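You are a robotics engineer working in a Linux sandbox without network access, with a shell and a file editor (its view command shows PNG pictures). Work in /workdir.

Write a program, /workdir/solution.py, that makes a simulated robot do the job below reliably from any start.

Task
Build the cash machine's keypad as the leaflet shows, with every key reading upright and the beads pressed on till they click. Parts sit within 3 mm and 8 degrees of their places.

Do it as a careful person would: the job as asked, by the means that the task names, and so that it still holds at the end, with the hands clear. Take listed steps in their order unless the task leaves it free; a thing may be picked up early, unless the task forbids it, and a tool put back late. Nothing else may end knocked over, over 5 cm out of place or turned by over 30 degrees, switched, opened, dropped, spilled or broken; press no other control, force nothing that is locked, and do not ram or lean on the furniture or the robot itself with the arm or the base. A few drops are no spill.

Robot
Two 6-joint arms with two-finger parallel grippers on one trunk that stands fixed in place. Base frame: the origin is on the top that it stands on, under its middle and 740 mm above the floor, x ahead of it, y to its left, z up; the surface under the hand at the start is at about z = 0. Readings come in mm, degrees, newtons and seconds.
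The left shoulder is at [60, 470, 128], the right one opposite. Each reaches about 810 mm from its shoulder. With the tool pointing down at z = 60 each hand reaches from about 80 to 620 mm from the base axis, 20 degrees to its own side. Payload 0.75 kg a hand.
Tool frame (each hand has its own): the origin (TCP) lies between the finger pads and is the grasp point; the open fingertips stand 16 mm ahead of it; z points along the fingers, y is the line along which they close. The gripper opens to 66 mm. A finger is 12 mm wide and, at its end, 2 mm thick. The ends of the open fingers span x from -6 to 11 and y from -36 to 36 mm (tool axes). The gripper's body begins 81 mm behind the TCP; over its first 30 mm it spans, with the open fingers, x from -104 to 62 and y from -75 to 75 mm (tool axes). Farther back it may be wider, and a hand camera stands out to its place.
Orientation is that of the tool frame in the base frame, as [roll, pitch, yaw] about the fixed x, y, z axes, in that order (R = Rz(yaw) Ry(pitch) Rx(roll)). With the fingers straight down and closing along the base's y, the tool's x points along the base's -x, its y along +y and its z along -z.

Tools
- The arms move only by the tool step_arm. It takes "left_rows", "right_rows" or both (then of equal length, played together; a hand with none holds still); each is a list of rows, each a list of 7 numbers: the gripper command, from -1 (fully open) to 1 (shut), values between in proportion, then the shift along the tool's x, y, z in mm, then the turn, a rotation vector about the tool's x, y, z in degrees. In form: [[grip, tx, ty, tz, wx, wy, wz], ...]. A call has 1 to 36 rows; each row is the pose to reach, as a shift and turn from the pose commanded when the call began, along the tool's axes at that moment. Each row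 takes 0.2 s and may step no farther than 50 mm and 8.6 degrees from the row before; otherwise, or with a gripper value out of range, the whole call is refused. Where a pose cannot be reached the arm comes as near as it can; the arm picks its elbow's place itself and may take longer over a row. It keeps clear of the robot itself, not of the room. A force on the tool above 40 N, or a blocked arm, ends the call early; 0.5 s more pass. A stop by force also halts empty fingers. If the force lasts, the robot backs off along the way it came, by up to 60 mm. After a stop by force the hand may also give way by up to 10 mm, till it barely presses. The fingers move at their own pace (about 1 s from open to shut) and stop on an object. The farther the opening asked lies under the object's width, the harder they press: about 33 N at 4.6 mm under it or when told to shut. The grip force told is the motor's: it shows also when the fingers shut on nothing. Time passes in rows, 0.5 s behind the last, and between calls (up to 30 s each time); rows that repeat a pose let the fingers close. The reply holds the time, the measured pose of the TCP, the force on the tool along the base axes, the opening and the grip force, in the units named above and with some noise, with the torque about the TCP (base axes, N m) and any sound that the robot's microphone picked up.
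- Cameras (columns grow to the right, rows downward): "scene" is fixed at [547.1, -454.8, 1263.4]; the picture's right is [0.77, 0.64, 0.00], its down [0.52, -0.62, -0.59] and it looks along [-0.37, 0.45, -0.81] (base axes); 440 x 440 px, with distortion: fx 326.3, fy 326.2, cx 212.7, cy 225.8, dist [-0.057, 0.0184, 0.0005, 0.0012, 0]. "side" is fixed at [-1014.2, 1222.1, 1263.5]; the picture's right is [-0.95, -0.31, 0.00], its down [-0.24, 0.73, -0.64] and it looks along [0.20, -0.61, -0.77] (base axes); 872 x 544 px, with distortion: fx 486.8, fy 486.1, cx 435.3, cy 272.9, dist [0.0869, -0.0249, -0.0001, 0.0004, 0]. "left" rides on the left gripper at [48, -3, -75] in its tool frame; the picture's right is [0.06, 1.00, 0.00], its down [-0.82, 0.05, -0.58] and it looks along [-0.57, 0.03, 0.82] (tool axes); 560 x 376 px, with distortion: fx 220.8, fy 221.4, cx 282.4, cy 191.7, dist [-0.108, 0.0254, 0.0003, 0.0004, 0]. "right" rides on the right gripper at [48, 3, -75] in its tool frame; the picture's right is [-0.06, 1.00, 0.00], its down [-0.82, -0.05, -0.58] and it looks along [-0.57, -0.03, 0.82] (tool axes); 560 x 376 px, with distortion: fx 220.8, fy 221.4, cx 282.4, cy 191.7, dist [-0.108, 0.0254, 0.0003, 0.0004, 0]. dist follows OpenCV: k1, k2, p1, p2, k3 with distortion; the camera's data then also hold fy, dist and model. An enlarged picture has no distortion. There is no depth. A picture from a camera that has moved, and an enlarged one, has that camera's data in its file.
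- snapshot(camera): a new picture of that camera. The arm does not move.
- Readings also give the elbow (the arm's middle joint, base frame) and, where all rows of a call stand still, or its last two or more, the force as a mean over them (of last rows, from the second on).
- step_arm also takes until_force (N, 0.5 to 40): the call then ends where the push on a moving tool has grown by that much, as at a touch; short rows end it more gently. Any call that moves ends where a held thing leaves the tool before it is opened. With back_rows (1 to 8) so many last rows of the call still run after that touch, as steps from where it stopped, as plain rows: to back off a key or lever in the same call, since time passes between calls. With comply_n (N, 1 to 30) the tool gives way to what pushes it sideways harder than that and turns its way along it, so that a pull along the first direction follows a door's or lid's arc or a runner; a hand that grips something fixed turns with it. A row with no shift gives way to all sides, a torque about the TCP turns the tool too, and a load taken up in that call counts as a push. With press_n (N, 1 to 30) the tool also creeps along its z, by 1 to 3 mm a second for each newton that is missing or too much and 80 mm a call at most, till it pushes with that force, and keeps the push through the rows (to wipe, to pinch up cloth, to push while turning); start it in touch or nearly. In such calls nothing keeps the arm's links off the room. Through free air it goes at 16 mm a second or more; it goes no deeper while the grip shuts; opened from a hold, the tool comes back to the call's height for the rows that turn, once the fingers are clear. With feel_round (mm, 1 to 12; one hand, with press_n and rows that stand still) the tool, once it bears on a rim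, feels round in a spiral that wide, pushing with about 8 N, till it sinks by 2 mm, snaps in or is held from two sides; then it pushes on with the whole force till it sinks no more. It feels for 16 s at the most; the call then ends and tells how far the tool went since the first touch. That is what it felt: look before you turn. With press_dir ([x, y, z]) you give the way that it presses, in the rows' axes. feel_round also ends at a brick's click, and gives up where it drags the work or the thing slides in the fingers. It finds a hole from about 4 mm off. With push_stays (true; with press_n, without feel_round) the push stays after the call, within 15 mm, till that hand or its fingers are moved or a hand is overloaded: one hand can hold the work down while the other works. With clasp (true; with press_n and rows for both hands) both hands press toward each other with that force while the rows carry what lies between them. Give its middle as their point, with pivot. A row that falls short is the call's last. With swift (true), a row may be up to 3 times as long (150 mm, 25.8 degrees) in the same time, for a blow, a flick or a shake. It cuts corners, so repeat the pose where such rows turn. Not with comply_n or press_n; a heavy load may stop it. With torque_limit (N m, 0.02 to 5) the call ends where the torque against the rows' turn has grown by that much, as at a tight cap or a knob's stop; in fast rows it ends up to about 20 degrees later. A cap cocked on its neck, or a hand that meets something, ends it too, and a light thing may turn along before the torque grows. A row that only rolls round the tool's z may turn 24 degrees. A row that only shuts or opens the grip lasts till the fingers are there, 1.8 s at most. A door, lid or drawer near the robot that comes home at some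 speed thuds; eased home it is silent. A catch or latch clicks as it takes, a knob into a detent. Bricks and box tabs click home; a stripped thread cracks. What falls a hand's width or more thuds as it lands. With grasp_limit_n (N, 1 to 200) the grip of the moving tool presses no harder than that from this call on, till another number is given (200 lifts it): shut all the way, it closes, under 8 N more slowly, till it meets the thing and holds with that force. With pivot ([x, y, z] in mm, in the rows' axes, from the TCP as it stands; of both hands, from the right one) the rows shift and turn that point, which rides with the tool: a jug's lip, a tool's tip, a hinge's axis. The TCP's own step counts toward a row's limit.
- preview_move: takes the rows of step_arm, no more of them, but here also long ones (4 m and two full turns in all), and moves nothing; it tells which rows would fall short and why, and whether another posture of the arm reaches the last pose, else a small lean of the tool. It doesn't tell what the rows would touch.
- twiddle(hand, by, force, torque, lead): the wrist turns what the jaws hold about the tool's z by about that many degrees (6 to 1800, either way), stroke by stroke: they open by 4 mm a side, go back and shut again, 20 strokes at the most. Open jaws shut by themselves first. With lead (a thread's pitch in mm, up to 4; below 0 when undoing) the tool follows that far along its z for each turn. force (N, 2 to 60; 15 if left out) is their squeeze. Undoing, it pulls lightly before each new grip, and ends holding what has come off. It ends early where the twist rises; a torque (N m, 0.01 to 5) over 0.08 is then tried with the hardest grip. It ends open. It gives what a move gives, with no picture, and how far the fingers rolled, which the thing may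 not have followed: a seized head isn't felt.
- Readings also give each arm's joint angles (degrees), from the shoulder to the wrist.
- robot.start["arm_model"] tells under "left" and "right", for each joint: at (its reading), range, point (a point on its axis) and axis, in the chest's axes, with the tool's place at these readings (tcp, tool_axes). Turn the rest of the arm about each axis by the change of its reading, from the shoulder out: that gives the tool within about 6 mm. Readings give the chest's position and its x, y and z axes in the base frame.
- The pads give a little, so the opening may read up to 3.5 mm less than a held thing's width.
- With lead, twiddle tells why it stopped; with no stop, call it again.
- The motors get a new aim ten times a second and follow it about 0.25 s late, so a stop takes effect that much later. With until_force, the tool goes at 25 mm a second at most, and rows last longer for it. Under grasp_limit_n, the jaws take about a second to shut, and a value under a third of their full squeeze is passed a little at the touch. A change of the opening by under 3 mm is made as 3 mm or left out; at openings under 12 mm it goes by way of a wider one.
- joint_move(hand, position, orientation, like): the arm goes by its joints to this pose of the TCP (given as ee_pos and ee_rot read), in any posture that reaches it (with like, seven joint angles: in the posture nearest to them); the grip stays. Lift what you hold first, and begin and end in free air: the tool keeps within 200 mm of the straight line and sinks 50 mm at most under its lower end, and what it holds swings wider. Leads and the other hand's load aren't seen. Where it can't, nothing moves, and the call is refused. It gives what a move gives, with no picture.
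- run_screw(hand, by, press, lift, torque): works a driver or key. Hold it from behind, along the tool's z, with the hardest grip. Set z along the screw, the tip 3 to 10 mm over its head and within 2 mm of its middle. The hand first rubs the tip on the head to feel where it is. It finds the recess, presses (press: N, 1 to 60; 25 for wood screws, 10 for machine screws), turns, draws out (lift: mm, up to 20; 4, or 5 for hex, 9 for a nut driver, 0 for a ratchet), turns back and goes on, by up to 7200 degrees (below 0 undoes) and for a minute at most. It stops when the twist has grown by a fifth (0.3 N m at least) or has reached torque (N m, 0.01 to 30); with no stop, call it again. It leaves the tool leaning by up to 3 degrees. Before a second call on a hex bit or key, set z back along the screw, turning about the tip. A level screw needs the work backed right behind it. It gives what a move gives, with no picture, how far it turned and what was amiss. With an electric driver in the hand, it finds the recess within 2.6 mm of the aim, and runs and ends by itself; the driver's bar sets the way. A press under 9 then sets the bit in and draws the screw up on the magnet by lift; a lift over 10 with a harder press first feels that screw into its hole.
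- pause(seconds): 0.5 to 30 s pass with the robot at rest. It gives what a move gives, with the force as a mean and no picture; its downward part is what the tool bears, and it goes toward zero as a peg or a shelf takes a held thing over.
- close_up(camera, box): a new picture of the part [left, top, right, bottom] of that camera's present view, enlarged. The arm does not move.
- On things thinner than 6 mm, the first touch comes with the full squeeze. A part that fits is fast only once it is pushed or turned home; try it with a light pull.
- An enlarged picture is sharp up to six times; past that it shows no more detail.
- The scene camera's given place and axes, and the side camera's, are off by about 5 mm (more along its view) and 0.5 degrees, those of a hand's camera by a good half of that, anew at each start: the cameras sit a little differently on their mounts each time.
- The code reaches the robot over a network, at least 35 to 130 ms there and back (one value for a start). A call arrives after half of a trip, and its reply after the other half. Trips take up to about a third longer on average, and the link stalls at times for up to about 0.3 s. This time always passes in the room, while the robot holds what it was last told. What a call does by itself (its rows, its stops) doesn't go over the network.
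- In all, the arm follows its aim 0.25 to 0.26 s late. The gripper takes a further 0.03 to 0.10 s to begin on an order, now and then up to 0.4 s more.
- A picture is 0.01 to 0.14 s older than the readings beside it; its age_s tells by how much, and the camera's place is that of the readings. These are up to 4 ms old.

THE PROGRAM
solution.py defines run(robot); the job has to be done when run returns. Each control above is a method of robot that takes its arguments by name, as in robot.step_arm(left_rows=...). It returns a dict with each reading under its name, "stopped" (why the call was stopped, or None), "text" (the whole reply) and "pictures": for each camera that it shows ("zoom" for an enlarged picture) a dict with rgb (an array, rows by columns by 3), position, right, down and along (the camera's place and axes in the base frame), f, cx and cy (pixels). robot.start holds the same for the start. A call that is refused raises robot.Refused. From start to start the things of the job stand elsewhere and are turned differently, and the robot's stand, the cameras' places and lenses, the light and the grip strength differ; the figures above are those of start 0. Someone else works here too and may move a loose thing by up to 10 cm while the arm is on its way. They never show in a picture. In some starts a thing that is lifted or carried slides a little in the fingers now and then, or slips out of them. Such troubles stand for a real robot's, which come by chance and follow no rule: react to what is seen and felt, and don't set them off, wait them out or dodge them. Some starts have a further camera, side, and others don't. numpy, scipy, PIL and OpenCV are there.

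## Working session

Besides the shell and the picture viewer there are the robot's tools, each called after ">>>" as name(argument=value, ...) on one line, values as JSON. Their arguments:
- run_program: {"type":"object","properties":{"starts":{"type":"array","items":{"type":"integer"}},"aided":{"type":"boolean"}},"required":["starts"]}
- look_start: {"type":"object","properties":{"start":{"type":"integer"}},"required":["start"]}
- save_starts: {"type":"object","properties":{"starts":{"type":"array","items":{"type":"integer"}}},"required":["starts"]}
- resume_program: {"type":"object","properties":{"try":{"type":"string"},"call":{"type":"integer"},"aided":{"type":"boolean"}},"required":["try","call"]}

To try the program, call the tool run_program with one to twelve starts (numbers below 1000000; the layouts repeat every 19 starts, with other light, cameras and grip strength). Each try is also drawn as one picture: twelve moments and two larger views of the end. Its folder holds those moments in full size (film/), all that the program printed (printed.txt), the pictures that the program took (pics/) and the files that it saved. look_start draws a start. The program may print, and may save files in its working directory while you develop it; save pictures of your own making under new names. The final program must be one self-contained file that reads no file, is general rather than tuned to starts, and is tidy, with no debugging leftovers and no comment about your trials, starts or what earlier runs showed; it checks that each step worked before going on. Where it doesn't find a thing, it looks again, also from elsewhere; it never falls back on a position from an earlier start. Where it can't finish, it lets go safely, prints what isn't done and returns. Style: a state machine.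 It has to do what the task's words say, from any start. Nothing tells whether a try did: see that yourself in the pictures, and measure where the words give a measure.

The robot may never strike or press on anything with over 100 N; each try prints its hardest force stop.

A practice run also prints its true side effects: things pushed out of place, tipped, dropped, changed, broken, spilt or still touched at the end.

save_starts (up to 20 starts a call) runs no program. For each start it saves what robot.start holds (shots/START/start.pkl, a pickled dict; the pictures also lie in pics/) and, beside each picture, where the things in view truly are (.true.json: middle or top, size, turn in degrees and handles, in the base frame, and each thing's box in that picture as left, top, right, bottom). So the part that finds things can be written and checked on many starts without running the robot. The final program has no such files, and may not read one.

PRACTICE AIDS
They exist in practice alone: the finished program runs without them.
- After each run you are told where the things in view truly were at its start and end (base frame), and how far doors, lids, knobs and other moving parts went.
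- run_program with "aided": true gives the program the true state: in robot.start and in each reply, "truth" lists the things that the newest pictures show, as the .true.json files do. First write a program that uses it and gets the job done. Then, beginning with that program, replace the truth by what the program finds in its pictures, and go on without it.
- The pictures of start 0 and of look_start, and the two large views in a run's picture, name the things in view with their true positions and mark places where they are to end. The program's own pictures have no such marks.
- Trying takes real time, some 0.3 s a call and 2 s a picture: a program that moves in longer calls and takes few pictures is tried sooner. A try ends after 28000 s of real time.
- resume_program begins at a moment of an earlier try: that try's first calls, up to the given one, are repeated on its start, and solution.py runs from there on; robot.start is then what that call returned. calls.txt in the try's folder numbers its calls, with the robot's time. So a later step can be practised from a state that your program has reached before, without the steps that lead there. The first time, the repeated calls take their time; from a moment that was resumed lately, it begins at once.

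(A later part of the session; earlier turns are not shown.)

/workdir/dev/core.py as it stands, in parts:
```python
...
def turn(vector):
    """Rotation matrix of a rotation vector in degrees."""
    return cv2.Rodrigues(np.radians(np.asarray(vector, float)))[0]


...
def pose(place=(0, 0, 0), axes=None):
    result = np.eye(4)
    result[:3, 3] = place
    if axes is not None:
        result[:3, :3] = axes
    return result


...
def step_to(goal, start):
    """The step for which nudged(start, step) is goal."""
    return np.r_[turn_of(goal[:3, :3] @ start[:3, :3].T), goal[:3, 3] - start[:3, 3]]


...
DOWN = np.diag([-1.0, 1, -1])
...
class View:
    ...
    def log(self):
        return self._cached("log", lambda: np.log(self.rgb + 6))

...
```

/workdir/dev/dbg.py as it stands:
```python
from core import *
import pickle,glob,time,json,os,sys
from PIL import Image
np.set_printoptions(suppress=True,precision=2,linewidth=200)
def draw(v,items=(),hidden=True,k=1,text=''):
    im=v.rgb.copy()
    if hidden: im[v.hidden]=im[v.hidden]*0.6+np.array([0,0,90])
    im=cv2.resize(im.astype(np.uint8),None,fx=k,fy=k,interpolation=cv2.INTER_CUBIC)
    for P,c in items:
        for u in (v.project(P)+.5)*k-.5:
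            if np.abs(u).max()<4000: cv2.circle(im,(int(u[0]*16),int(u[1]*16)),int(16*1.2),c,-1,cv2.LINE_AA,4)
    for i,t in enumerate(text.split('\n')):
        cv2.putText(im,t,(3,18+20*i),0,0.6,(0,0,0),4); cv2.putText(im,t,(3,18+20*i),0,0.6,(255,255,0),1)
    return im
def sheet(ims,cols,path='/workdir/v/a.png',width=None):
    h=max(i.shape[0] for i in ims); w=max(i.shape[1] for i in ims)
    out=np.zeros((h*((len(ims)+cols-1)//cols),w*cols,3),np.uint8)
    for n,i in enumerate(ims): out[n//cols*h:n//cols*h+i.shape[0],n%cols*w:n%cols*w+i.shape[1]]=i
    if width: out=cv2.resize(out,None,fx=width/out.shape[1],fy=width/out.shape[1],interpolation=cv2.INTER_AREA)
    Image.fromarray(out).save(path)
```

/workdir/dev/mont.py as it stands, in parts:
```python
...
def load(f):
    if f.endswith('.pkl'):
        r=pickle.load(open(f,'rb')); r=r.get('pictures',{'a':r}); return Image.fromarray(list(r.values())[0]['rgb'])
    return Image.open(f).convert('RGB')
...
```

>>> run_program(starts=[0,1,2,3,5,6,8,10,13,14,16,18], aided=true)

```text
start 0: the program ran to its end; ended at 49 s after 40 calls; force stops 0; side effects: none; picture: runs/011_start0/film.png
truly, at the start (base frame, mm): push switch middle [336.0, 220.0, 16.0], turned -101.0 degrees; spring stick middle [425.0, 252.0, 23.0], turned -102.0 degrees; key frame middle [350.0, -215.0, 23.0], turned -90.0 degrees; number one key middle [205.0, 401.0, 19.0], turned 33.0 degrees; number two key middle [103.0, 18.0, 11.0], turned -165.0 degrees; number three key middle [172.0, 67.0, 19.0], turned 1.0 degrees; number four key middle [458.0, 322.0, 15.0], turned 127.0 degrees; number five key middle [229.0, -210.0, 19.0], turned 42.0 degrees; number six key middle [142.0, 141.0, 13.0], turned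 78.0 degrees; number seven key middle [94.0, -117.0, 11.0], turned -172.0 degrees; number eight key middle [331.0, 387.0, 19.0], turned -135.0 degrees; number nine key middle [399.0, 56.0, 19.0], turned 159.0 degrees; cancel key middle [418.0, 418.0, 19.0], turned 44.0 degrees; confirm key middle [169.0, -251.0, 19.0], turned 87.0 degrees; red bead middle [406.0, 205.0, 16.0], turned 13.0 degrees; red bead middle [410.0, 0.0, 16.0], turned 53.0 degrees
truly, at the end (base frame, mm): push switch middle [336.0, 220.0, 16.0], turned -101.0 degrees; spring stick middle [425.0, 252.0, 23.0], turned -102.0 degrees; key frame middle [350.0, -215.0, 23.0], turned -90.0 degrees; number one key middle [205.0, 401.0, 19.0], turned 33.0 degrees; number two key middle [103.0, 18.0, 11.0], turned -165.0 degrees; number three key middle [172.0, 67.0, 19.0], turned 1.0 degrees; number four key middle [458.0, 322.0, 15.0], turned 127.0 degrees; number five key middle [229.0, -210.0, 19.0], turned 42.0 degrees; number six key middle [142.0, 141.0, 13.0], turned 78.0 degrees; number seven key middle [94.0, -117.0, 11.0], turned -172.0 degrees; number eight key middle [331.0, 387.0, 19.0], turned -135.0 degrees; number nine key middle [399.0, 56.0, 19.0], turned 159.0 degrees; cancel key middle [418.0, 418.0, 19.0], turned 44.0 degrees; confirm key middle [169.0, -251.0, 19.0], turned 87.0 degrees; red bead middle [406.0, 205.0, 16.0], turned 13.0 degrees; red bead middle [410.0, 0.0, 16.0], turned 53.0 degrees

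start 1: the program ran to its end; ended at 48 s after 40 calls; force stops 0; side effects: none; picture: runs/011_start1/film.png
truly, at the start (base frame, mm): push switch middle [357.0, 93.0, 16.0], turned -67.0 degrees; spring stick middle [487.0, 47.0, 16.0], turned -4.0 degrees; key frame middle [400.0, -365.0, 23.0], turned -90.0 degrees; number one key middle [218.0, 310.0, 11.0], turned 123.0 degrees; number two key middle [93.0, -155.0, 11.0], turned 162.0 degrees; number three key middle [281.0, 46.0, 19.0], turned 78.0 degrees; number four key middle [367.0, 255.0, 19.0], turned 55.0 degrees; number five key middle [270.0, -385.0, 19.0], turned -87.0 degrees; number six key middle [490.0, 203.0, 19.0], turned 95.0 degrees; number seven key middle [219.0, -225.0, 19.0], turned 2.0 degrees; number eight key middle [482.0, 245.0, 19.0], turned -81.0 degrees; number nine key middle [372.0, 23.0, 19.0], turned 52.0 degrees; cancel key middle [483.0, 154.0, 19.0], turned 96.0 degrees; confirm key middle [247.0, -455.0, 19.0], turned -45.0 degrees; red bead middle [504.0, -189.0, 8.0], turned -104.0 degrees; red bead middle [446.0, -55.0, 16.0], turned -77.0 degrees
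truly, at the end (base frame, mm): push switch middle [357.0, 93.0, 16.0], turned -67.0 degrees; spring stick middle [487.0, 47.0, 16.0], turned -4.0 degrees; key frame middle [400.0, -365.0, 23.0], turned -90.0 degrees; number one key middle [218.0, 310.0, 11.0], turned 123.0 degrees; number two key middle [93.0, -155.0, 11.0], turned 162.0 degrees; number three key middle [281.0, 46.0, 19.0], turned 78.0 degrees; number four key middle [367.0, 255.0, 19.0], turned 55.0 degrees; number five key middle [270.0, -385.0, 19.0], turned -87.0 degrees; number six key middle [490.0, 203.0, 19.0], turned 95.0 degrees; number seven key middle [219.0, -225.0, 19.0], turned 2.0 degrees; number eight key middle [482.0, 245.0, 19.0], turned -81.0 degrees; number nine key middle [372.0, 23.0, 19.0], turned 52.0 degrees; cancel key middle [483.0, 154.0, 19.0], turned 96.0 degrees; confirm key middle [247.0, -455.0, 19.0], turned -45.0 degrees; red bead middle [446.0, -55.0, 16.0], turned -77.0 degrees; red bead middle [446.0, 113.0, 16.0], turned -119.0 degrees

start 2: the program ran to its end; ended at 50 s after 40 calls; force stops 0; side effects: none; picture: runs/011_start2/film.png
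truly, at the start (base frame, mm): push switch middle [429.0, 1.0, 16.0], turned 124.0 degrees; spring stick middle [342.0, 183.0, 16.0], turned -174.0 degrees; key frame middle [350.0, -315.0, 23.0], turned -90.0 degrees; number one key middle [287.0, 205.0, 19.0], turned 48.0 degrees; number two key middle [88.0, -91.0, 11.0], turned 79.0 degrees; number three key middle [275.0, 74.0, 19.0], turned 90.0 degrees; number four key middle [276.0, 356.0, 13.0], turned 159.0 degrees; number five key middle [144.0, -329.0, 13.0], turned -104.0 degrees; number six key middle [138.0, 233.0, 13.0], turned -87.0 degrees; number seven key middle [142.0, -220.0, 13.0], turned -106.0 degrees; number eight key middle [360.0, 377.0, 11.0], turned -18.0 degrees; number nine key middle [459.0, 148.0, 14.0], turned -98.0 degrees; cancel key middle [443.0, 273.0, 19.0], turned 52.0 degrees; confirm key middle [229.0, -424.0, 19.0], turned 71.0 degrees; red bead middle [454.0, -189.0, 8.0], turned -128.0 degrees; red bead middle [415.0, -141.0, 16.0], turned -44.0 degrees
truly, at the end (base frame, mm): push switch middle [429.0, 1.0, 16.0], turned 124.0 degrees; spring stick middle [342.0, 183.0, 16.0], turned -174.0 degrees; key frame middle [350.0, -315.0, 23.0], turned -90.0 degrees; number one key middle [287.0, 205.0, 19.0], turned 48.0 degrees; number two key middle [88.0, -91.0, 11.0], turned 79.0 degrees; number three key middle [275.0, 74.0, 19.0], turned 90.0 degrees; number four key middle [276.0, 356.0, 13.0], turned 159.0 degrees; number five key middle [144.0, -329.0, 13.0], turned -104.0 degrees; number six key middle [138.0, 233.0, 13.0], turned -87.0 degrees; number seven key middle [142.0, -220.0, 13.0], turned -106.0 degrees; number eight key middle [360.0, 377.0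, 11.0], turned -18.0 degrees; number nine key middle [459.0, 148.0, 14.0], turned -98.0 degrees; cancel key middle [443.0, 273.0, 19.0], turned 52.0 degrees; confirm key middle [229.0, -424.0, 19.0], turned 71.0 degrees; red bead middle [454.0, -189.0, 8.0], turned -128.0 degrees; red bead middle [415.0, -141.0, 16.0], turned -44.0 degrees

start 3: the program ran to its end; ended at 52 s after 40 calls; force stops 0; side effects: none; picture: runs/011_start3/film.png
truly, at the start (base frame, mm): push switch middle [458.0, -4.0, 16.0], turned -109.0 degrees; spring stick middle [406.0, 115.0, 16.0], turned -90.0 degrees; key frame middle [400.0, -365.0, 23.0], turned -90.0 degrees; number one key middle [518.0, 147.0, 13.0], turned 160.0 degrees; number two key middle [138.0, -241.0, 11.0], turned -2.0 degrees; number three key middle [220.0, 55.0, 19.0], turned -172.0 degrees; number four key middle [438.0, 179.0, 19.0], turned -139.0 degrees; number five key middle [270.0, -385.0, 19.0], turned -87.0 degrees; number six key middle [269.0, 164.0, 19.0], turned 20.0 degrees; number seven key middle [139.0, -182.0, 11.0], turned 50.0 degrees; number eight key middle [346.0, 184.0, 19.0], turned 133.0 degrees; number nine key middle [373.0, 70.0, 19.0], turned 84.0 degrees; cancel key middle [211.0, -52.0, 18.0], turned 87.0 degrees; confirm key middle [233.0, -433.0, 19.0], turned 78.0 degrees; red bead middle [514.0, -114.0, 8.0], turned -96.0 degrees; red bead middle [444.0, -128.0, 16.0], turned -139.0 degrees
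truly, at the end (base frame, mm): push switch middle [458.0, -4.0, 16.0], turned -109.0 degrees; spring stick middle [406.0, 115.0, 16.0], turned -90.0 degrees; key frame middle [400.0, -365.0, 23.0], turned -90.0 degrees; number one key middle [518.0, 147.0, 13.0], turned 160.0 degrees; number two key middle [138.0, -241.0, 11.0], turned -2.0 degrees; number three key middle [220.0, 55.0, 19.0], turned -172.0 degrees; number four key middle [438.0, 179.0, 19.0], turned -139.0 degrees; number five key middle [270.0, -385.0, 19.0], turned -87.0 degrees; number six key middle [269.0, 164.0, 19.0], turned 20.0 degrees; number seven key middle [139.0, -182.0, 11.0], turned 50.0 degrees; number eight key middle [346.0, 184.0, 19.0], turned 133.0 degrees; number nine key middle [373.0, 70.0, 19.0], turned 84.0 degrees; cancel key middle [211.0, -52.0, 18.0], turned 87.0 degrees; confirm key middle [233.0, -433.0, 19.0], turned 78.0 degrees; red bead middle [514.0, -114.0, 8.0], turned -96.0 degrees; red bead middle [444.0, -128.0, 16.0], turned -139.0 degrees

start 5: the program ran to its end; ended at 50 s after 40 calls; force stops 0; side effects: none; picture: runs/011_start5/film.png
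truly, at the start (base frame, mm): push switch middle [384.0, -131.0, 16.0], turned -120.0 degrees; spring stick middle [450.0, 130.0, 15.0], turned -56.0 degrees; key frame middle [350.0, -315.0, 23.0], turned -90.0 degrees; number one key middle [400.0, 285.0, 19.0], turned -136.0 degrees; number two key middle [78.0, -99.0, 11.0], turned -121.0 degrees; number three key middle [283.0, 167.0, 19.0], turned -7.0 degrees; number four key middle [153.0, 127.0, 15.0], turned 25.0 degrees; number five key middle [151.0, -300.0, 14.0], turned 10.0 degrees; number six key middle [237.0, 343.0, 15.0], turned -162.0 degrees; number seven key middle [210.0, -275.0, 19.0], turned -82.0 degrees; number eight key middle [156.0, 0.0, 15.0], turned -82.0 degrees; number nine key middle [300.0, 85.0, 19.0], turned 158.0 degrees; cancel key middle [243.0, 109.0, 19.0], turned -74.0 degrees; confirm key middle [188.0, -395.0, 19.0], turned 144.0 degrees; red bead middle [391.0, -184.0, 16.0], turned -122.0 degrees; red bead middle [457.0, -88.0, 8.0], turned -110.0 degrees
truly, at the end (base frame, mm): push switch middle [384.0, -131.0, 16.0], turned -120.0 degrees; spring stick middle [450.0, 130.0, 15.0], turned -56.0 degrees; key frame middle [350.0, -315.0, 23.0], turned -90.0 degrees; number one key middle [400.0, 285.0, 19.0], turned -136.0 degrees; number two key middle [78.0, -99.0, 11.0], turned -121.0 degrees; number three key middle [283.0, 167.0, 19.0], turned -7.0 degrees; number four key middle [153.0, 127.0, 15.0], turned 25.0 degrees; number five key middle [151.0, -300.0, 14.0], turned 10.0 degrees; number six key middle [237.0, 343.0, 15.0], turned -162.0 degrees; number seven key middle [210.0, -275.0, 19.0], turned -82.0 degrees; number eight key middle [156.0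, 0.0, 15.0], turned -82.0 degrees; number nine key middle [300.0, 85.0, 19.0], turned 158.0 degrees; cancel key middle [243.0, 109.0, 19.0], turned -74.0 degrees; confirm key middle [188.0, -395.0, 19.0], turned 144.0 degrees; red bead middle [391.0, -184.0, 16.0], turned -122.0 degrees; red bead middle [457.0, -88.0, 8.0], turned -110.0 degrees

start 6: the program ran to its end; ended at 48 s after 40 calls; force stops 0; side effects: none; picture: runs/011_start6/film.png
truly, at the start (base frame, mm): push switch middle [359.0, 163.0, 16.0], turned -92.0 degrees; spring stick middle [357.0, 215.0, 16.0], turned -90.0 degrees; key frame middle [350.0, -265.0, 23.0], turned -90.0 degrees; number one key middle [287.0, 374.0, 19.0], turned -84.0 degrees; number two key middle [154.0, -227.0, 15.0], turned -90.0 degrees; number three key middle [228.0, 391.0, 16.0], turned 155.0 degrees; number four key middle [151.0, 150.0, 15.0], turned -161.0 degrees; number five key middle [233.0, -278.0, 19.0], turned -60.0 degrees; number six key middle [149.0, 215.0, 14.0], turned -38.0 degrees; number seven key middle [122.0, -129.0, 11.0], turned -148.0 degrees; number eight key middle [364.0, 394.0, 15.0], turned 110.0 degrees; number nine key middle [290.0, 155.0, 19.0], turned -76.0 degrees; cancel key middle [438.0, 353.0, 19.0], turned 101.0 degrees; confirm key middle [190.0, -362.0, 19.0], turned -140.0 degrees; red bead middle [441.0, 187.0, 16.0], turned 173.0 degrees; red bead middle [444.0, -8.0, 16.0], turned -30.0 degrees
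truly, at the end (base frame, mm): push switch middle [359.0, 163.0, 16.0], turned -92.0 degrees; spring stick middle [357.0, 215.0, 16.0], turned -90.0 degrees; key frame middle [350.0, -265.0, 23.0], turned -90.0 degrees; number one key middle [287.0, 374.0, 19.0], turned -84.0 degrees; number two key middle [154.0, -227.0, 15.0], turned -90.0 degrees; number three key middle [228.0, 391.0, 16.0], turned 155.0 degrees; number four key middle [151.0, 150.0, 15.0], turned -161.0 degrees; number five key middle [233.0, -278.0, 19.0], turned -60.0 degrees; number six key middle [149.0, 215.0, 14.0], turned -38.0 degrees; number seven key middle [122.0, -129.0, 11.0], turned -148.0 degrees; number eight key middle [364.0, 394.0, 15.0], turned 110.0 degrees; number nine key middle [290.0, 155.0, 19.0], turned -76.0 degrees; cancel key middle [438.0, 353.0, 19.0], turned 101.0 degrees; confirm key middle [190.0, -362.0, 19.0], turned -140.0 degrees; red bead middle [441.0, 187.0, 16.0], turned 173.0 degrees; red bead middle [444.0, -8.0, 16.0], turned -30.0 degrees

start 8: the program ran to its end; ended at 49 s after 40 calls; force stops 0; side effects: none; picture: runs/011_start8/film.png
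truly, at the start (base frame, mm): push switch middle [509.0, 51.0, 11.0], turned -163.0 degrees; spring stick middle [449.0, -13.0, 16.0], turned -2.0 degrees; key frame middle [400.0, -365.0, 23.0], turned -90.0 degrees; number one key middle [325.0, 186.0, 19.0], turned 82.0 degrees; number two key middle [252.0, -250.0, 19.0], turned 68.0 degrees; number three key middle [490.0, 217.0, 19.0], turned -137.0 degrees; number four key middle [236.0, 129.0, 19.0], turned 98.0 degrees; number five key middle [231.0, -346.0, 19.0], turned -92.0 degrees; number six key middle [191.0, 52.0, 13.0], turned 6.0 degrees; number seven key middle [141.0, -304.0, 11.0], turned 16.0 degrees; number eight key middle [261.0, 238.0, 19.0], turned 41.0 degrees; number nine key middle [520.0, -88.0, 13.0], turned -12.0 degrees; cancel key middle [378.0, 245.0, 19.0], turned 0.0 degrees; confirm key middle [209.0, -441.0, 17.0], turned -81.0 degrees; red bead middle [508.0, -178.0, 8.0], turned -148.0 degrees; red bead middle [465.0, -210.0, 16.0], turned -167.0 degrees
truly, at the end (base frame, mm): push switch middle [509.0, 51.0, 11.0], turned -163.0 degrees; spring stick middle [449.0, -13.0, 16.0], turned -2.0 degrees; key frame middle [400.0, -365.0, 23.0], turned -90.0 degrees; number one key middle [325.0, 186.0, 19.0], turned 82.0 degrees; number two key middle [252.0, -250.0, 19.0], turned 68.0 degrees; number three key middle [490.0, 217.0, 19.0], turned -137.0 degrees; number four key middle [236.0, 129.0, 19.0], turned 98.0 degrees; number five key middle [231.0, -346.0, 19.0], turned -92.0 degrees; number six key middle [191.0, 52.0, 13.0], turned 6.0 degrees; number seven key middle [141.0, -304.0, 11.0], turned 16.0 degrees; number eight key middle [261.0, 238.0, 19.0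], turned 41.0 degrees; number nine key middle [520.0, -88.0, 13.0], turned -12.0 degrees; cancel key middle [378.0, 245.0, 19.0], turned 0.0 degrees; confirm key middle [209.0, -441.0, 17.0], turned -81.0 degrees; red bead middle [508.0, -178.0, 8.0], turned -148.0 degrees; red bead middle [465.0, -210.0, 16.0], turned -167.0 degrees

start 10: the program ran to its end; ended at 48 s after 40 calls; force stops 0; side effects: none; picture: runs/011_start10/film.png
truly, at the start (base frame, mm): push switch middle [513.0, 101.0, 10.0], turned -106.0 degrees; spring stick middle [442.0, 194.0, 16.0], turned -96.0 degrees; key frame middle [400.0, -215.0, 23.0], turned -90.0 degrees; number one key middle [367.0, 425.0, 19.0], turned 176.0 degrees; number two key middle [282.0, -128.0, 19.0], turned 68.0 degrees; number three key middle [273.0, 183.0, 19.0], turned 38.0 degrees; number four key middle [306.0, 293.0, 19.0], turned 24.0 degrees; number five key middle [202.0, -221.0, 14.0], turned -95.0 degrees; number six key middle [312.0, 379.0, 19.0], turned 99.0 degrees; number seven key middle [150.0, -1.0, 11.0], turned -28.0 degrees; number eight key middle [221.0, 319.0, 19.0], turned -53.0 degrees; number nine key middle [520.0, 28.0, 13.0], turned -8.0 degrees; cancel key middle [254.0, 405.0, 19.0], turned 147.0 degrees; confirm key middle [248.0, -317.0, 19.0], turned -128.0 degrees; red bead middle [433.0, -81.0, 16.0], turned 135.0 degrees; red bead middle [504.0, -134.0, 8.0], turned -3.0 degrees
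truly, at the end (base frame, mm): push switch middle [513.0, 101.0, 10.0], turned -106.0 degrees; spring stick middle [442.0, 194.0, 16.0], turned -96.0 degrees; key frame middle [400.0, -215.0, 23.0], turned -90.0 degrees; number one key middle [367.0, 425.0, 19.0], turned 176.0 degrees; number two key middle [282.0, -128.0, 19.0], turned 68.0 degrees; number three key middle [273.0, 183.0, 19.0], turned 38.0 degrees; number four key middle [306.0, 293.0, 19.0], turned 24.0 degrees; number five key middle [202.0, -221.0, 14.0], turned -95.0 degrees; number six key middle [312.0, 379.0, 19.0], turned 99.0 degrees; number seven key middle [150.0, -1.0, 11.0], turned -28.0 degrees; number eight key middle [221.0, 319.0, 19.0], turned -53.0 degrees; number nine key middle [520.0, 28.0, 13.0], turned -8.0 degrees; cancel key middle [254.0, 405.0, 19.0], turned 147.0 degrees; confirm key middle [248.0, -317.0, 19.0], turned -128.0 degrees; red bead middle [433.0, -81.0, 16.0], turned 135.0 degrees; red bead middle [504.0, -134.0, 8.0], turned -3.0 degrees

start 13: the program ran to its end; ended at 48 s after 40 calls; force stops 0; side effects: none; picture: runs/011_start13/film.png
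truly, at the start (base frame, mm): push switch middle [354.0, 42.0, 16.0], turned -174.0 degrees; spring stick middle [406.0, 115.0, 16.0], turned -90.0 degrees; key frame middle [400.0, -365.0, 23.0], turned -90.0 degrees; number one key middle [314.0, 291.0, 15.0], turned 34.0 degrees; number two key middle [160.0, -334.0, 11.0], turned 56.0 degrees; number three key middle [326.0, 126.0, 19.0], turned 179.0 degrees; number four key middle [504.0, 212.0, 16.0], turned 52.0 degrees; number five key middle [199.0, -472.0, 11.0], turned -87.0 degrees; number six key middle [432.0, 253.0, 19.0], turned -139.0 degrees; number seven key middle [200.0, -213.0, 14.0], turned 51.0 degrees; number eight key middle [233.0, 145.0, 19.0], turned -86.0 degrees; number nine key middle [479.0, 24.0, 19.0], turned 59.0 degrees; cancel key middle [339.0, 189.0, 19.0], turned -118.0 degrees; confirm key middle [210.0, -428.0, 17.0], turned -86.0 degrees; red bead middle [509.0, -63.0, 8.0], turned 95.0 degrees; red bead middle [510.0, -160.0, 8.0], turned -178.0 degrees
truly, at the end (base frame, mm): push switch middle [354.0, 42.0, 16.0], turned -174.0 degrees; spring stick middle [406.0, 115.0, 16.0], turned -90.0 degrees; key frame middle [400.0, -365.0, 23.0], turned -90.0 degrees; number one key middle [314.0, 291.0, 15.0], turned 34.0 degrees; number two key middle [160.0, -334.0, 11.0], turned 56.0 degrees; number three key middle [326.0, 126.0, 19.0], turned 179.0 degrees; number four key middle [504.0, 212.0, 16.0], turned 52.0 degrees; number five key middle [199.0, -472.0, 11.0], turned -87.0 degrees; number six key middle [432.0, 253.0, 19.0], turned -139.0 degrees; number seven key middle [200.0, -213.0, 14.0], turned 51.0 degrees; number eight key middle [233.0, 145.0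, 19.0], turned -86.0 degrees; number nine key middle [479.0, 24.0, 19.0], turned 59.0 degrees; cancel key middle [339.0, 189.0, 19.0], turned -118.0 degrees; confirm key middle [210.0, -428.0, 17.0], turned -86.0 degrees; red bead middle [509.0, -63.0, 8.0], turned 95.0 degrees; red bead middle [510.0, -160.0, 8.0], turned -178.0 degrees

start 14: the program ran to its end; ended at 50 s after 40 calls; force stops 0; side effects: none; picture: runs/011_start14/film.png
truly, at the start (base frame, mm): push switch middle [403.0, 34.0, 16.0], turned -155.0 degrees; spring stick middle [469.0, 137.0, 16.0], turned -177.0 degrees; key frame middle [400.0, -365.0, 23.0], turned -90.0 degrees; number one key middle [325.0, 74.0, 19.0], turned -177.0 degrees; number two key middle [131.0, -216.0, 11.0], turned -38.0 degrees; number three key middle [410.0, 183.0, 19.0], turned 103.0 degrees; number four key middle [220.0, 79.0, 19.0], turned 23.0 degrees; number five key middle [246.0, -455.0, 19.0], turned 132.0 degrees; number six key middle [189.0, 118.0, 13.0], turned 20.0 degrees; number seven key middle [292.0, -252.0, 19.0], turned 127.0 degrees; number eight key middle [198.0, 171.0, 14.0], turned 117.0 degrees; number nine key middle [441.0, -159.0, 19.0], turned -96.0 degrees; cancel key middle [458.0, 287.0, 17.0], turned -179.0 degrees; confirm key middle [207.0, -356.0, 17.0], turned 147.0 degrees; red bead middle [508.0, -51.0, 8.0], turned -86.0 degrees; red bead middle [486.0, 29.0, 16.0], turned 72.0 degrees
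truly, at the end (base frame, mm): push switch middle [403.0, 34.0, 16.0], turned -155.0 degrees; spring stick middle [469.0, 137.0, 16.0], turned -177.0 degrees; key frame middle [400.0, -365.0, 23.0], turned -90.0 degrees; number one key middle [325.0, 74.0, 19.0], turned -177.0 degrees; number two key middle [131.0, -216.0, 11.0], turned -38.0 degrees; number three key middle [410.0, 183.0, 19.0], turned 103.0 degrees; number four key middle [220.0, 79.0, 19.0], turned 23.0 degrees; number five key middle [246.0, -455.0, 19.0], turned 132.0 degrees; number six key middle [189.0, 118.0, 13.0], turned 20.0 degrees; number seven key middle [292.0, -252.0, 19.0], turned 127.0 degrees; number eight key middle [198.0, 171.0, 14.0], turned 117.0 degrees; number nine key middle [441.0, -159.0, 19.0], turned -96.0 degrees; cancel key middle [458.0, 287.0, 17.0], turned -179.0 degrees; confirm key middle [207.0, -356.0, 17.0], turned 147.0 degrees; red bead middle [508.0, -51.0, 8.0], turned -86.0 degrees; red bead middle [486.0, 29.0, 16.0], turned 72.0 degrees

start 16: the program ran to its end; ended at 52 s after 40 calls; force stops 0; side effects: none; picture: runs/011_start16/film.png
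truly, at the start (base frame, mm): push switch middle [358.0, 78.0, 16.0], turned 46.0 degrees; spring stick middle [447.0, 54.0, 16.0], turned 12.0 degrees; key frame middle [350.0, -365.0, 23.0], turned -90.0 degrees; number one key middle [308.0, 295.0, 11.0], turned 94.0 degrees; number two key middle [97.0, -212.0, 11.0], turned 75.0 degrees; number three key middle [435.0, 140.0, 19.0], turned -89.0 degrees; number four key middle [380.0, 125.0, 19.0], turned 46.0 degrees; number five key middle [173.0, -398.0, 19.0], turned 119.0 degrees; number six key middle [365.0, 271.0, 19.0], turned -23.0 degrees; number seven key middle [120.0, -312.0, 11.0], turned 88.0 degrees; number eight key middle [352.0, 213.0, 19.0], turned -153.0 degrees; number nine key middle [291.0, 108.0, 19.0], turned 165.0 degrees; cancel key middle [455.0, 242.0, 16.0], turned -61.0 degrees; confirm key middle [229.0, -376.0, 19.0], turned -23.0 degrees; red bead middle [427.0, -119.0, 16.0], turned 138.0 degrees; red bead middle [297.0, -240.0, 16.0], turned -92.0 degrees
truly, at the end (base frame, mm): push switch middle [358.0, 78.0, 16.0], turned 46.0 degrees; spring stick middle [447.0, 54.0, 16.0], turned 12.0 degrees; key frame middle [350.0, -365.0, 23.0], turned -90.0 degrees; number one key middle [308.0, 295.0, 11.0], turned 94.0 degrees; number two key middle [97.0, -212.0, 11.0], turned 75.0 degrees; number three key middle [435.0, 140.0, 19.0], turned -89.0 degrees; number four key middle [380.0, 125.0, 19.0], turned 46.0 degrees; number five key middle [173.0, -398.0, 19.0], turned 119.0 degrees; number six key middle [365.0, 271.0, 19.0], turned -23.0 degrees; number seven key middle [120.0, -312.0, 11.0], turned 88.0 degrees; number eight key middle [352.0, 213.0, 19.0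], turned -153.0 degrees; number nine key middle [291.0, 108.0, 19.0], turned 165.0 degrees; cancel key middle [455.0, 242.0, 16.0], turned -61.0 degrees; confirm key middle [229.0, -376.0, 19.0], turned -23.0 degrees; red bead middle [427.0, -119.0, 16.0], turned 138.0 degrees; red bead middle [297.0, -240.0, 16.0], turned -92.0 degrees

start 18: the program ran to its end; ended at 52 s after 40 calls; force stops 0; side effects: none; picture: runs/011_start18/film.png
truly, at the start (base frame, mm): push switch middle [508.0, -11.0, 11.0], turned -83.0 degrees; spring stick middle [407.0, 215.0, 16.0], turned -90.0 degrees; key frame middle [400.0, -265.0, 23.0], turned -90.0 degrees; number one key middle [250.0, 167.0, 19.0], turned -111.0 degrees; number two key middle [216.0, -83.0, 19.0], turned 136.0 degrees; number three key middle [277.0, 283.0, 19.0], turned 65.0 degrees; number four key middle [480.0, 317.0, 19.0], turned 31.0 degrees; number five key middle [241.0, -302.0, 19.0], turned -93.0 degrees; number six key middle [305.0, 358.0, 19.0], turned 81.0 degrees; number seven key middle [140.0, -59.0, 11.0], turned -58.0 degrees; number eight key middle [493.0, 259.0, 19.0], turned 136.0 degrees; number nine key middle [521.0, 20.0, 13.0], turned 79.0 degrees; cancel key middle [357.0, 269.0, 19.0], turned 38.0 degrees; confirm key middle [248.0, -382.0, 19.0], turned -109.0 degrees; red bead middle [440.0, 161.0, 16.0], turned 118.0 degrees; red bead middle [487.0, 188.0, 16.0], turned 0.0 degrees
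truly, at the end (base frame, mm): push switch middle [508.0, -11.0, 11.0], turned -83.0 degrees; spring stick middle [407.0, 215.0, 16.0], turned -90.0 degrees; key frame middle [400.0, -265.0, 23.0], turned -90.0 degrees; number one key middle [250.0, 167.0, 19.0], turned -111.0 degrees; number two key middle [216.0, -83.0, 19.0], turned 136.0 degrees; number three key middle [277.0, 283.0, 19.0], turned 65.0 degrees; number four key middle [480.0, 317.0, 19.0], turned 31.0 degrees; number five key middle [241.0, -302.0, 19.0], turned -93.0 degrees; number six key middle [305.0, 358.0, 19.0], turned 81.0 degrees; number seven key middle [140.0, -59.0, 11.0], turned -58.0 degrees; number eight key middle [493.0, 259.0, 19.0], turned 136.0 degrees; number nine key middle [521.0, 20.0, 13.0], turned 79.0 degrees; cancel key middle [357.0, 269.0, 19.0], turned 38.0 degrees; confirm key middle [248.0, -382.0, 19.0], turned -109.0 degrees; red bead middle [440.0, 161.0, 16.0], turned 118.0 degrees; red bead middle [487.0, 188.0, 16.0], turned 0.0 degrees
```

```bash
cd /workdir; cat runs/011_start0/log.txt; tail -n1 runs/011_*/log.txt | grep -v '^$' | paste - - | head -3; grep -h '^left\|^right' runs/011_start{1,2,3,5}/log.txt
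```

```text
left [ 48.01  -1.49 -74.23] [-35.18  -0.    86.57] [220.8 221.4] (376, 560)
140 330 22 [-0.   0.9 -0.3 -0.3 -3.2 -0.3] [-0.02  0.43 -0.17 -0.33  0.05  0.11]
245 330 31 [-0.4 -0.5  0.2  1.3 -0.5  2.5] [ 0.06 -0.08 -0.17 -0.01 -0.06 -0.05]
335 330 33 [-0.1 -0.3  0.1  0.   0.6  2.6] [ 0.03 -0.13 -0.11  0.02  0.09 -0.02]
400 330 44 [ 0.2  -0.5  -0.06  0.5   1.6   2.  ] [ 0.03 -0.15  0.    0.19 -0.05  0.05]
400 110 14 [-0.78  0.    0.03 -1.2   2.5   0.7 ] [ 0.14 -0.59  0.86 -0.27 -0.58 -0.01]
335 110 18 [-0.3  0.4  0.1 -0.4  0.9  1.2] [ 0.12 -0.09  0.03 -0.25  0.07  0.04]
245 110 12 [-0.3  0.3 -0.1 -3.2  1.2  0.5] [-0.06 -0.3   0.36 -0.2  -0.12 -0.02]
140 110 4 [ 0.   0.6  0.2 -1.1 -0.1  1.5] [ 0.07  0.03 -0.14 -0.29  0.2  -0.07]
right [ 47.85   3.11 -75.33] [-35.17   0.    93.5 ] [220.8 221.4] (376, 560)
140 330 22 [ 0.39  0.6  -0.08 -0.5   1.2  -0.8 ] [-0.2   0.08  0.07  0.33 -0.08 -0.16]
245 330 31 [ 0.4 -0.6 -0.  -0.9  1.2  4.4] [ 0.2  -0.24 -0.24 -0.02  0.11  0.2 ]
335 330 33 [ 0.2 -0.4  0.2 -1.2  1.4  2.5] [ 0.17 -0.19 -0.04 -0.    0.01  0.07]
400 330 44 [ 0.1  -0.3   0.02  1.   -1.1   1.3 ] [-0.11 -0.06 -0.03  0.   -0.07 -0.12]
400 110 14 [ 0.59 -0.1   0.12 -1.2  -0.2   0.2 ] [-0.02 -0.34  0.53  0.16 -0.45  0.02]
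335 110 18 [ 0.2  0.6 -0.1  2.2 -0.1  1.7] [-0.25  0.25 -0.55  0.3   0.4  -0.16]
245 110 12 [ 0.4  0.3 -0.2  0.2 -2.7  2.2] [-0.21 -0.3   0.2   0.22 -0.01 -0.1 ]
140 110 4 [-0.1   0.5  -0.18  1.1  -0.7   0.1 ] [-0.21  0.04 -0.03  0.22  0.13 -0.1 ]
1.028211697
==> runs/011_start0/log.txt <==	1.028211697
==> runs/011_start1/log.txt <==	0.991707007
==> runs/011_start10/log.txt <==	0.993421093
left [ 46.53  -4.15 -74.25] [-35.12   0.02  86.41] [220.8 221.4] (376, 560)
right [ 46.98   3.08 -75.37] [-35.13   0.01  93.24] [220.8 221.4] (376, 560)
left [ 48.83  -2.38 -74.21] [-35.05  -0.01  86.52] [220.8 221.4] (376, 560)
right [ 48.25   2.74 -75.62] [-35.09  -0.06  93.4 ] [220.8 221.4] (376, 560)
left [ 48.85  -3.89 -73.86] [-34.99  -0.04  86.58] [220.8 221.4] (376, 560)
right [ 47.78   2.42 -75.54] [-35.04  -0.05  93.41] [220.8 221.4] (376, 560)
left [ 46.77  -1.93 -74.34] [-35.16  -0.02  86.63] [220.8 221.4] (376, 560)
right [ 47.44   3.22 -75.33] [-35.12  -0.03  93.51] [220.8 221.4] (376, 560)
```

```bash
cd /workdir/dev; cat > t1.py <<'E'
from dbg import *
import re
for s in (0,1,3):
    D=pickle.load(open(f'../runs/011_start{s}/survey.pkl','rb')); L=[l for l in open(f'../runs/011_start{s}/log.txt') if re.match(r'\d+ \d',l)]
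    k=0
    for side,sg in(('left',1),('right',-1)):
        rows=[(140,-12),(245,0),(335,0),(400,12)]; P=[(x,y,l) for y,r in((330,rows),(110,rows[::-1])) for x,l in r]
        for (x,y,lean),(rd,w,v) in zip(P,D[side][1]):
            T=pose((x,sg*y,230),turn(-Y*lean)@DOWN); e=np.array(L[k].split('[')[1].split(']')[0].split(),float); k+=1
            if k%2: print(s,side,step_to(T,rd)-e,w)
E
python3 t1.py; head -c 1500 ../runs/011_start0/calls.txt
```

```text
0 left [-0.04 -0.01  0.1  -0.19 -0.06 -0.11] 65.9
0 left [-0.05 -0.05 -0.   -0.06  0.1  -0.39] 65.9
0 left [-0.06 -0.04  0.01  0.36  0.23 -0.16] 65.9
0 left [-0.02  0.02  0.02  0.18  0.22  0.05] 65.9
0 right [-0.02 -0.02 -0.08 -0.   -0.04  0.09] 65.9
0 right [ 0.01  0.05 -0.06 -0.08  0.01 -0.29] 65.9
0 right [-0.05  0.01 -0.08  0.03 -0.04 -0.2 ] 65.9
0 right [-0.06 -0.03 -0.07  0.28  0.03 -0.11] 65.9
1 left [ 0.05 -0.02  0.03 -0.16  0.06  0.07] 66.0
1 left [-0.01 -0.    0.01  0.2  -0.25 -0.23] 66.0
1 left [-0.13  0.    0.06  0.14 -0.28  0.1 ] 66.0
1 left [-0.05 -0.02  0.03  0.19 -0.16  0.01] 66.0
1 right [ 0.02  0.03  0.06  0.25  0.26 -0.27] 66.0
1 right [-0.09  0.01  0.01  0.21  0.41 -0.18] 66.0
1 right [-0.06  0.02  0.08  0.25  0.59  0.1 ] 66.0
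1 right [-0.06 -0.04  0.    0.21  0.59 -0.12] 66.0
3 left [-0.04  0.08  0.01 -0.44  0.22  0.09] 65.9
3 left [-0.03  0.06  0.04 -0.05  0.06 -0.3 ] 65.9
3 left [-0.01  0.02  0.01  0.14  0.17 -0.39] 65.9
3 left [-0.01  0.03  0.    0.08  0.08 -0.5 ] 65.9
3 right [ 0.02  0.    0.06 -0.31 -0.29  0.1 ] 65.9
3 right [ 0.04 -0.04  0.09 -0.23 -0.13  0.42] 65.9
3 right [-0.02  0.03  0.01 -0.08 -0.   -0.02] 65.9
3 right [ 0.03 -0.01  0.02 -0.4  -0.01  0.21] 65.9
1 1.6 s pause
2 1.7 s snapshot
3 3.4 s pause
4 3.5 s snapshot
5 5.3 s step_arm
6 7.3 s step_arm
7 9.6 s step_arm
8 9.7 s snapshot
9 11.8 s step_arm
10 11.9 s snapshot
11 13.7 s step_arm
12 13.8 s snapshot
13 15.7 s step_arm
14 15.8 s snapshot
15 18.5 s step_arm
16 18.6 s snapshot
17 20.4 s step_arm
18 20.6 s snapshot
19 22.7 s step_arm
20 23.0 s snapshot
21 25.0 s step_arm
22 25.1 s snapshot
23 28.6 s step_arm
24 30.8 s step_arm
25 30.9 s snapshot
26 33.0 s step_arm
27 33.1 s snapshot
28 35.0 s step_arm
29 35.1 s snapshot
30 36.9 s step_arm
31 37.0 s snapshot
32 39.7 s step_arm
33 39.8 s snapshot
34 41.7 s step_arm
35 41.8 s snapshot
36 43.6 s step_arm
37 43.8 s snapshot
38 45.6 s step_arm
39 45.8 s snapshot
40 49.2 s step_arm
```

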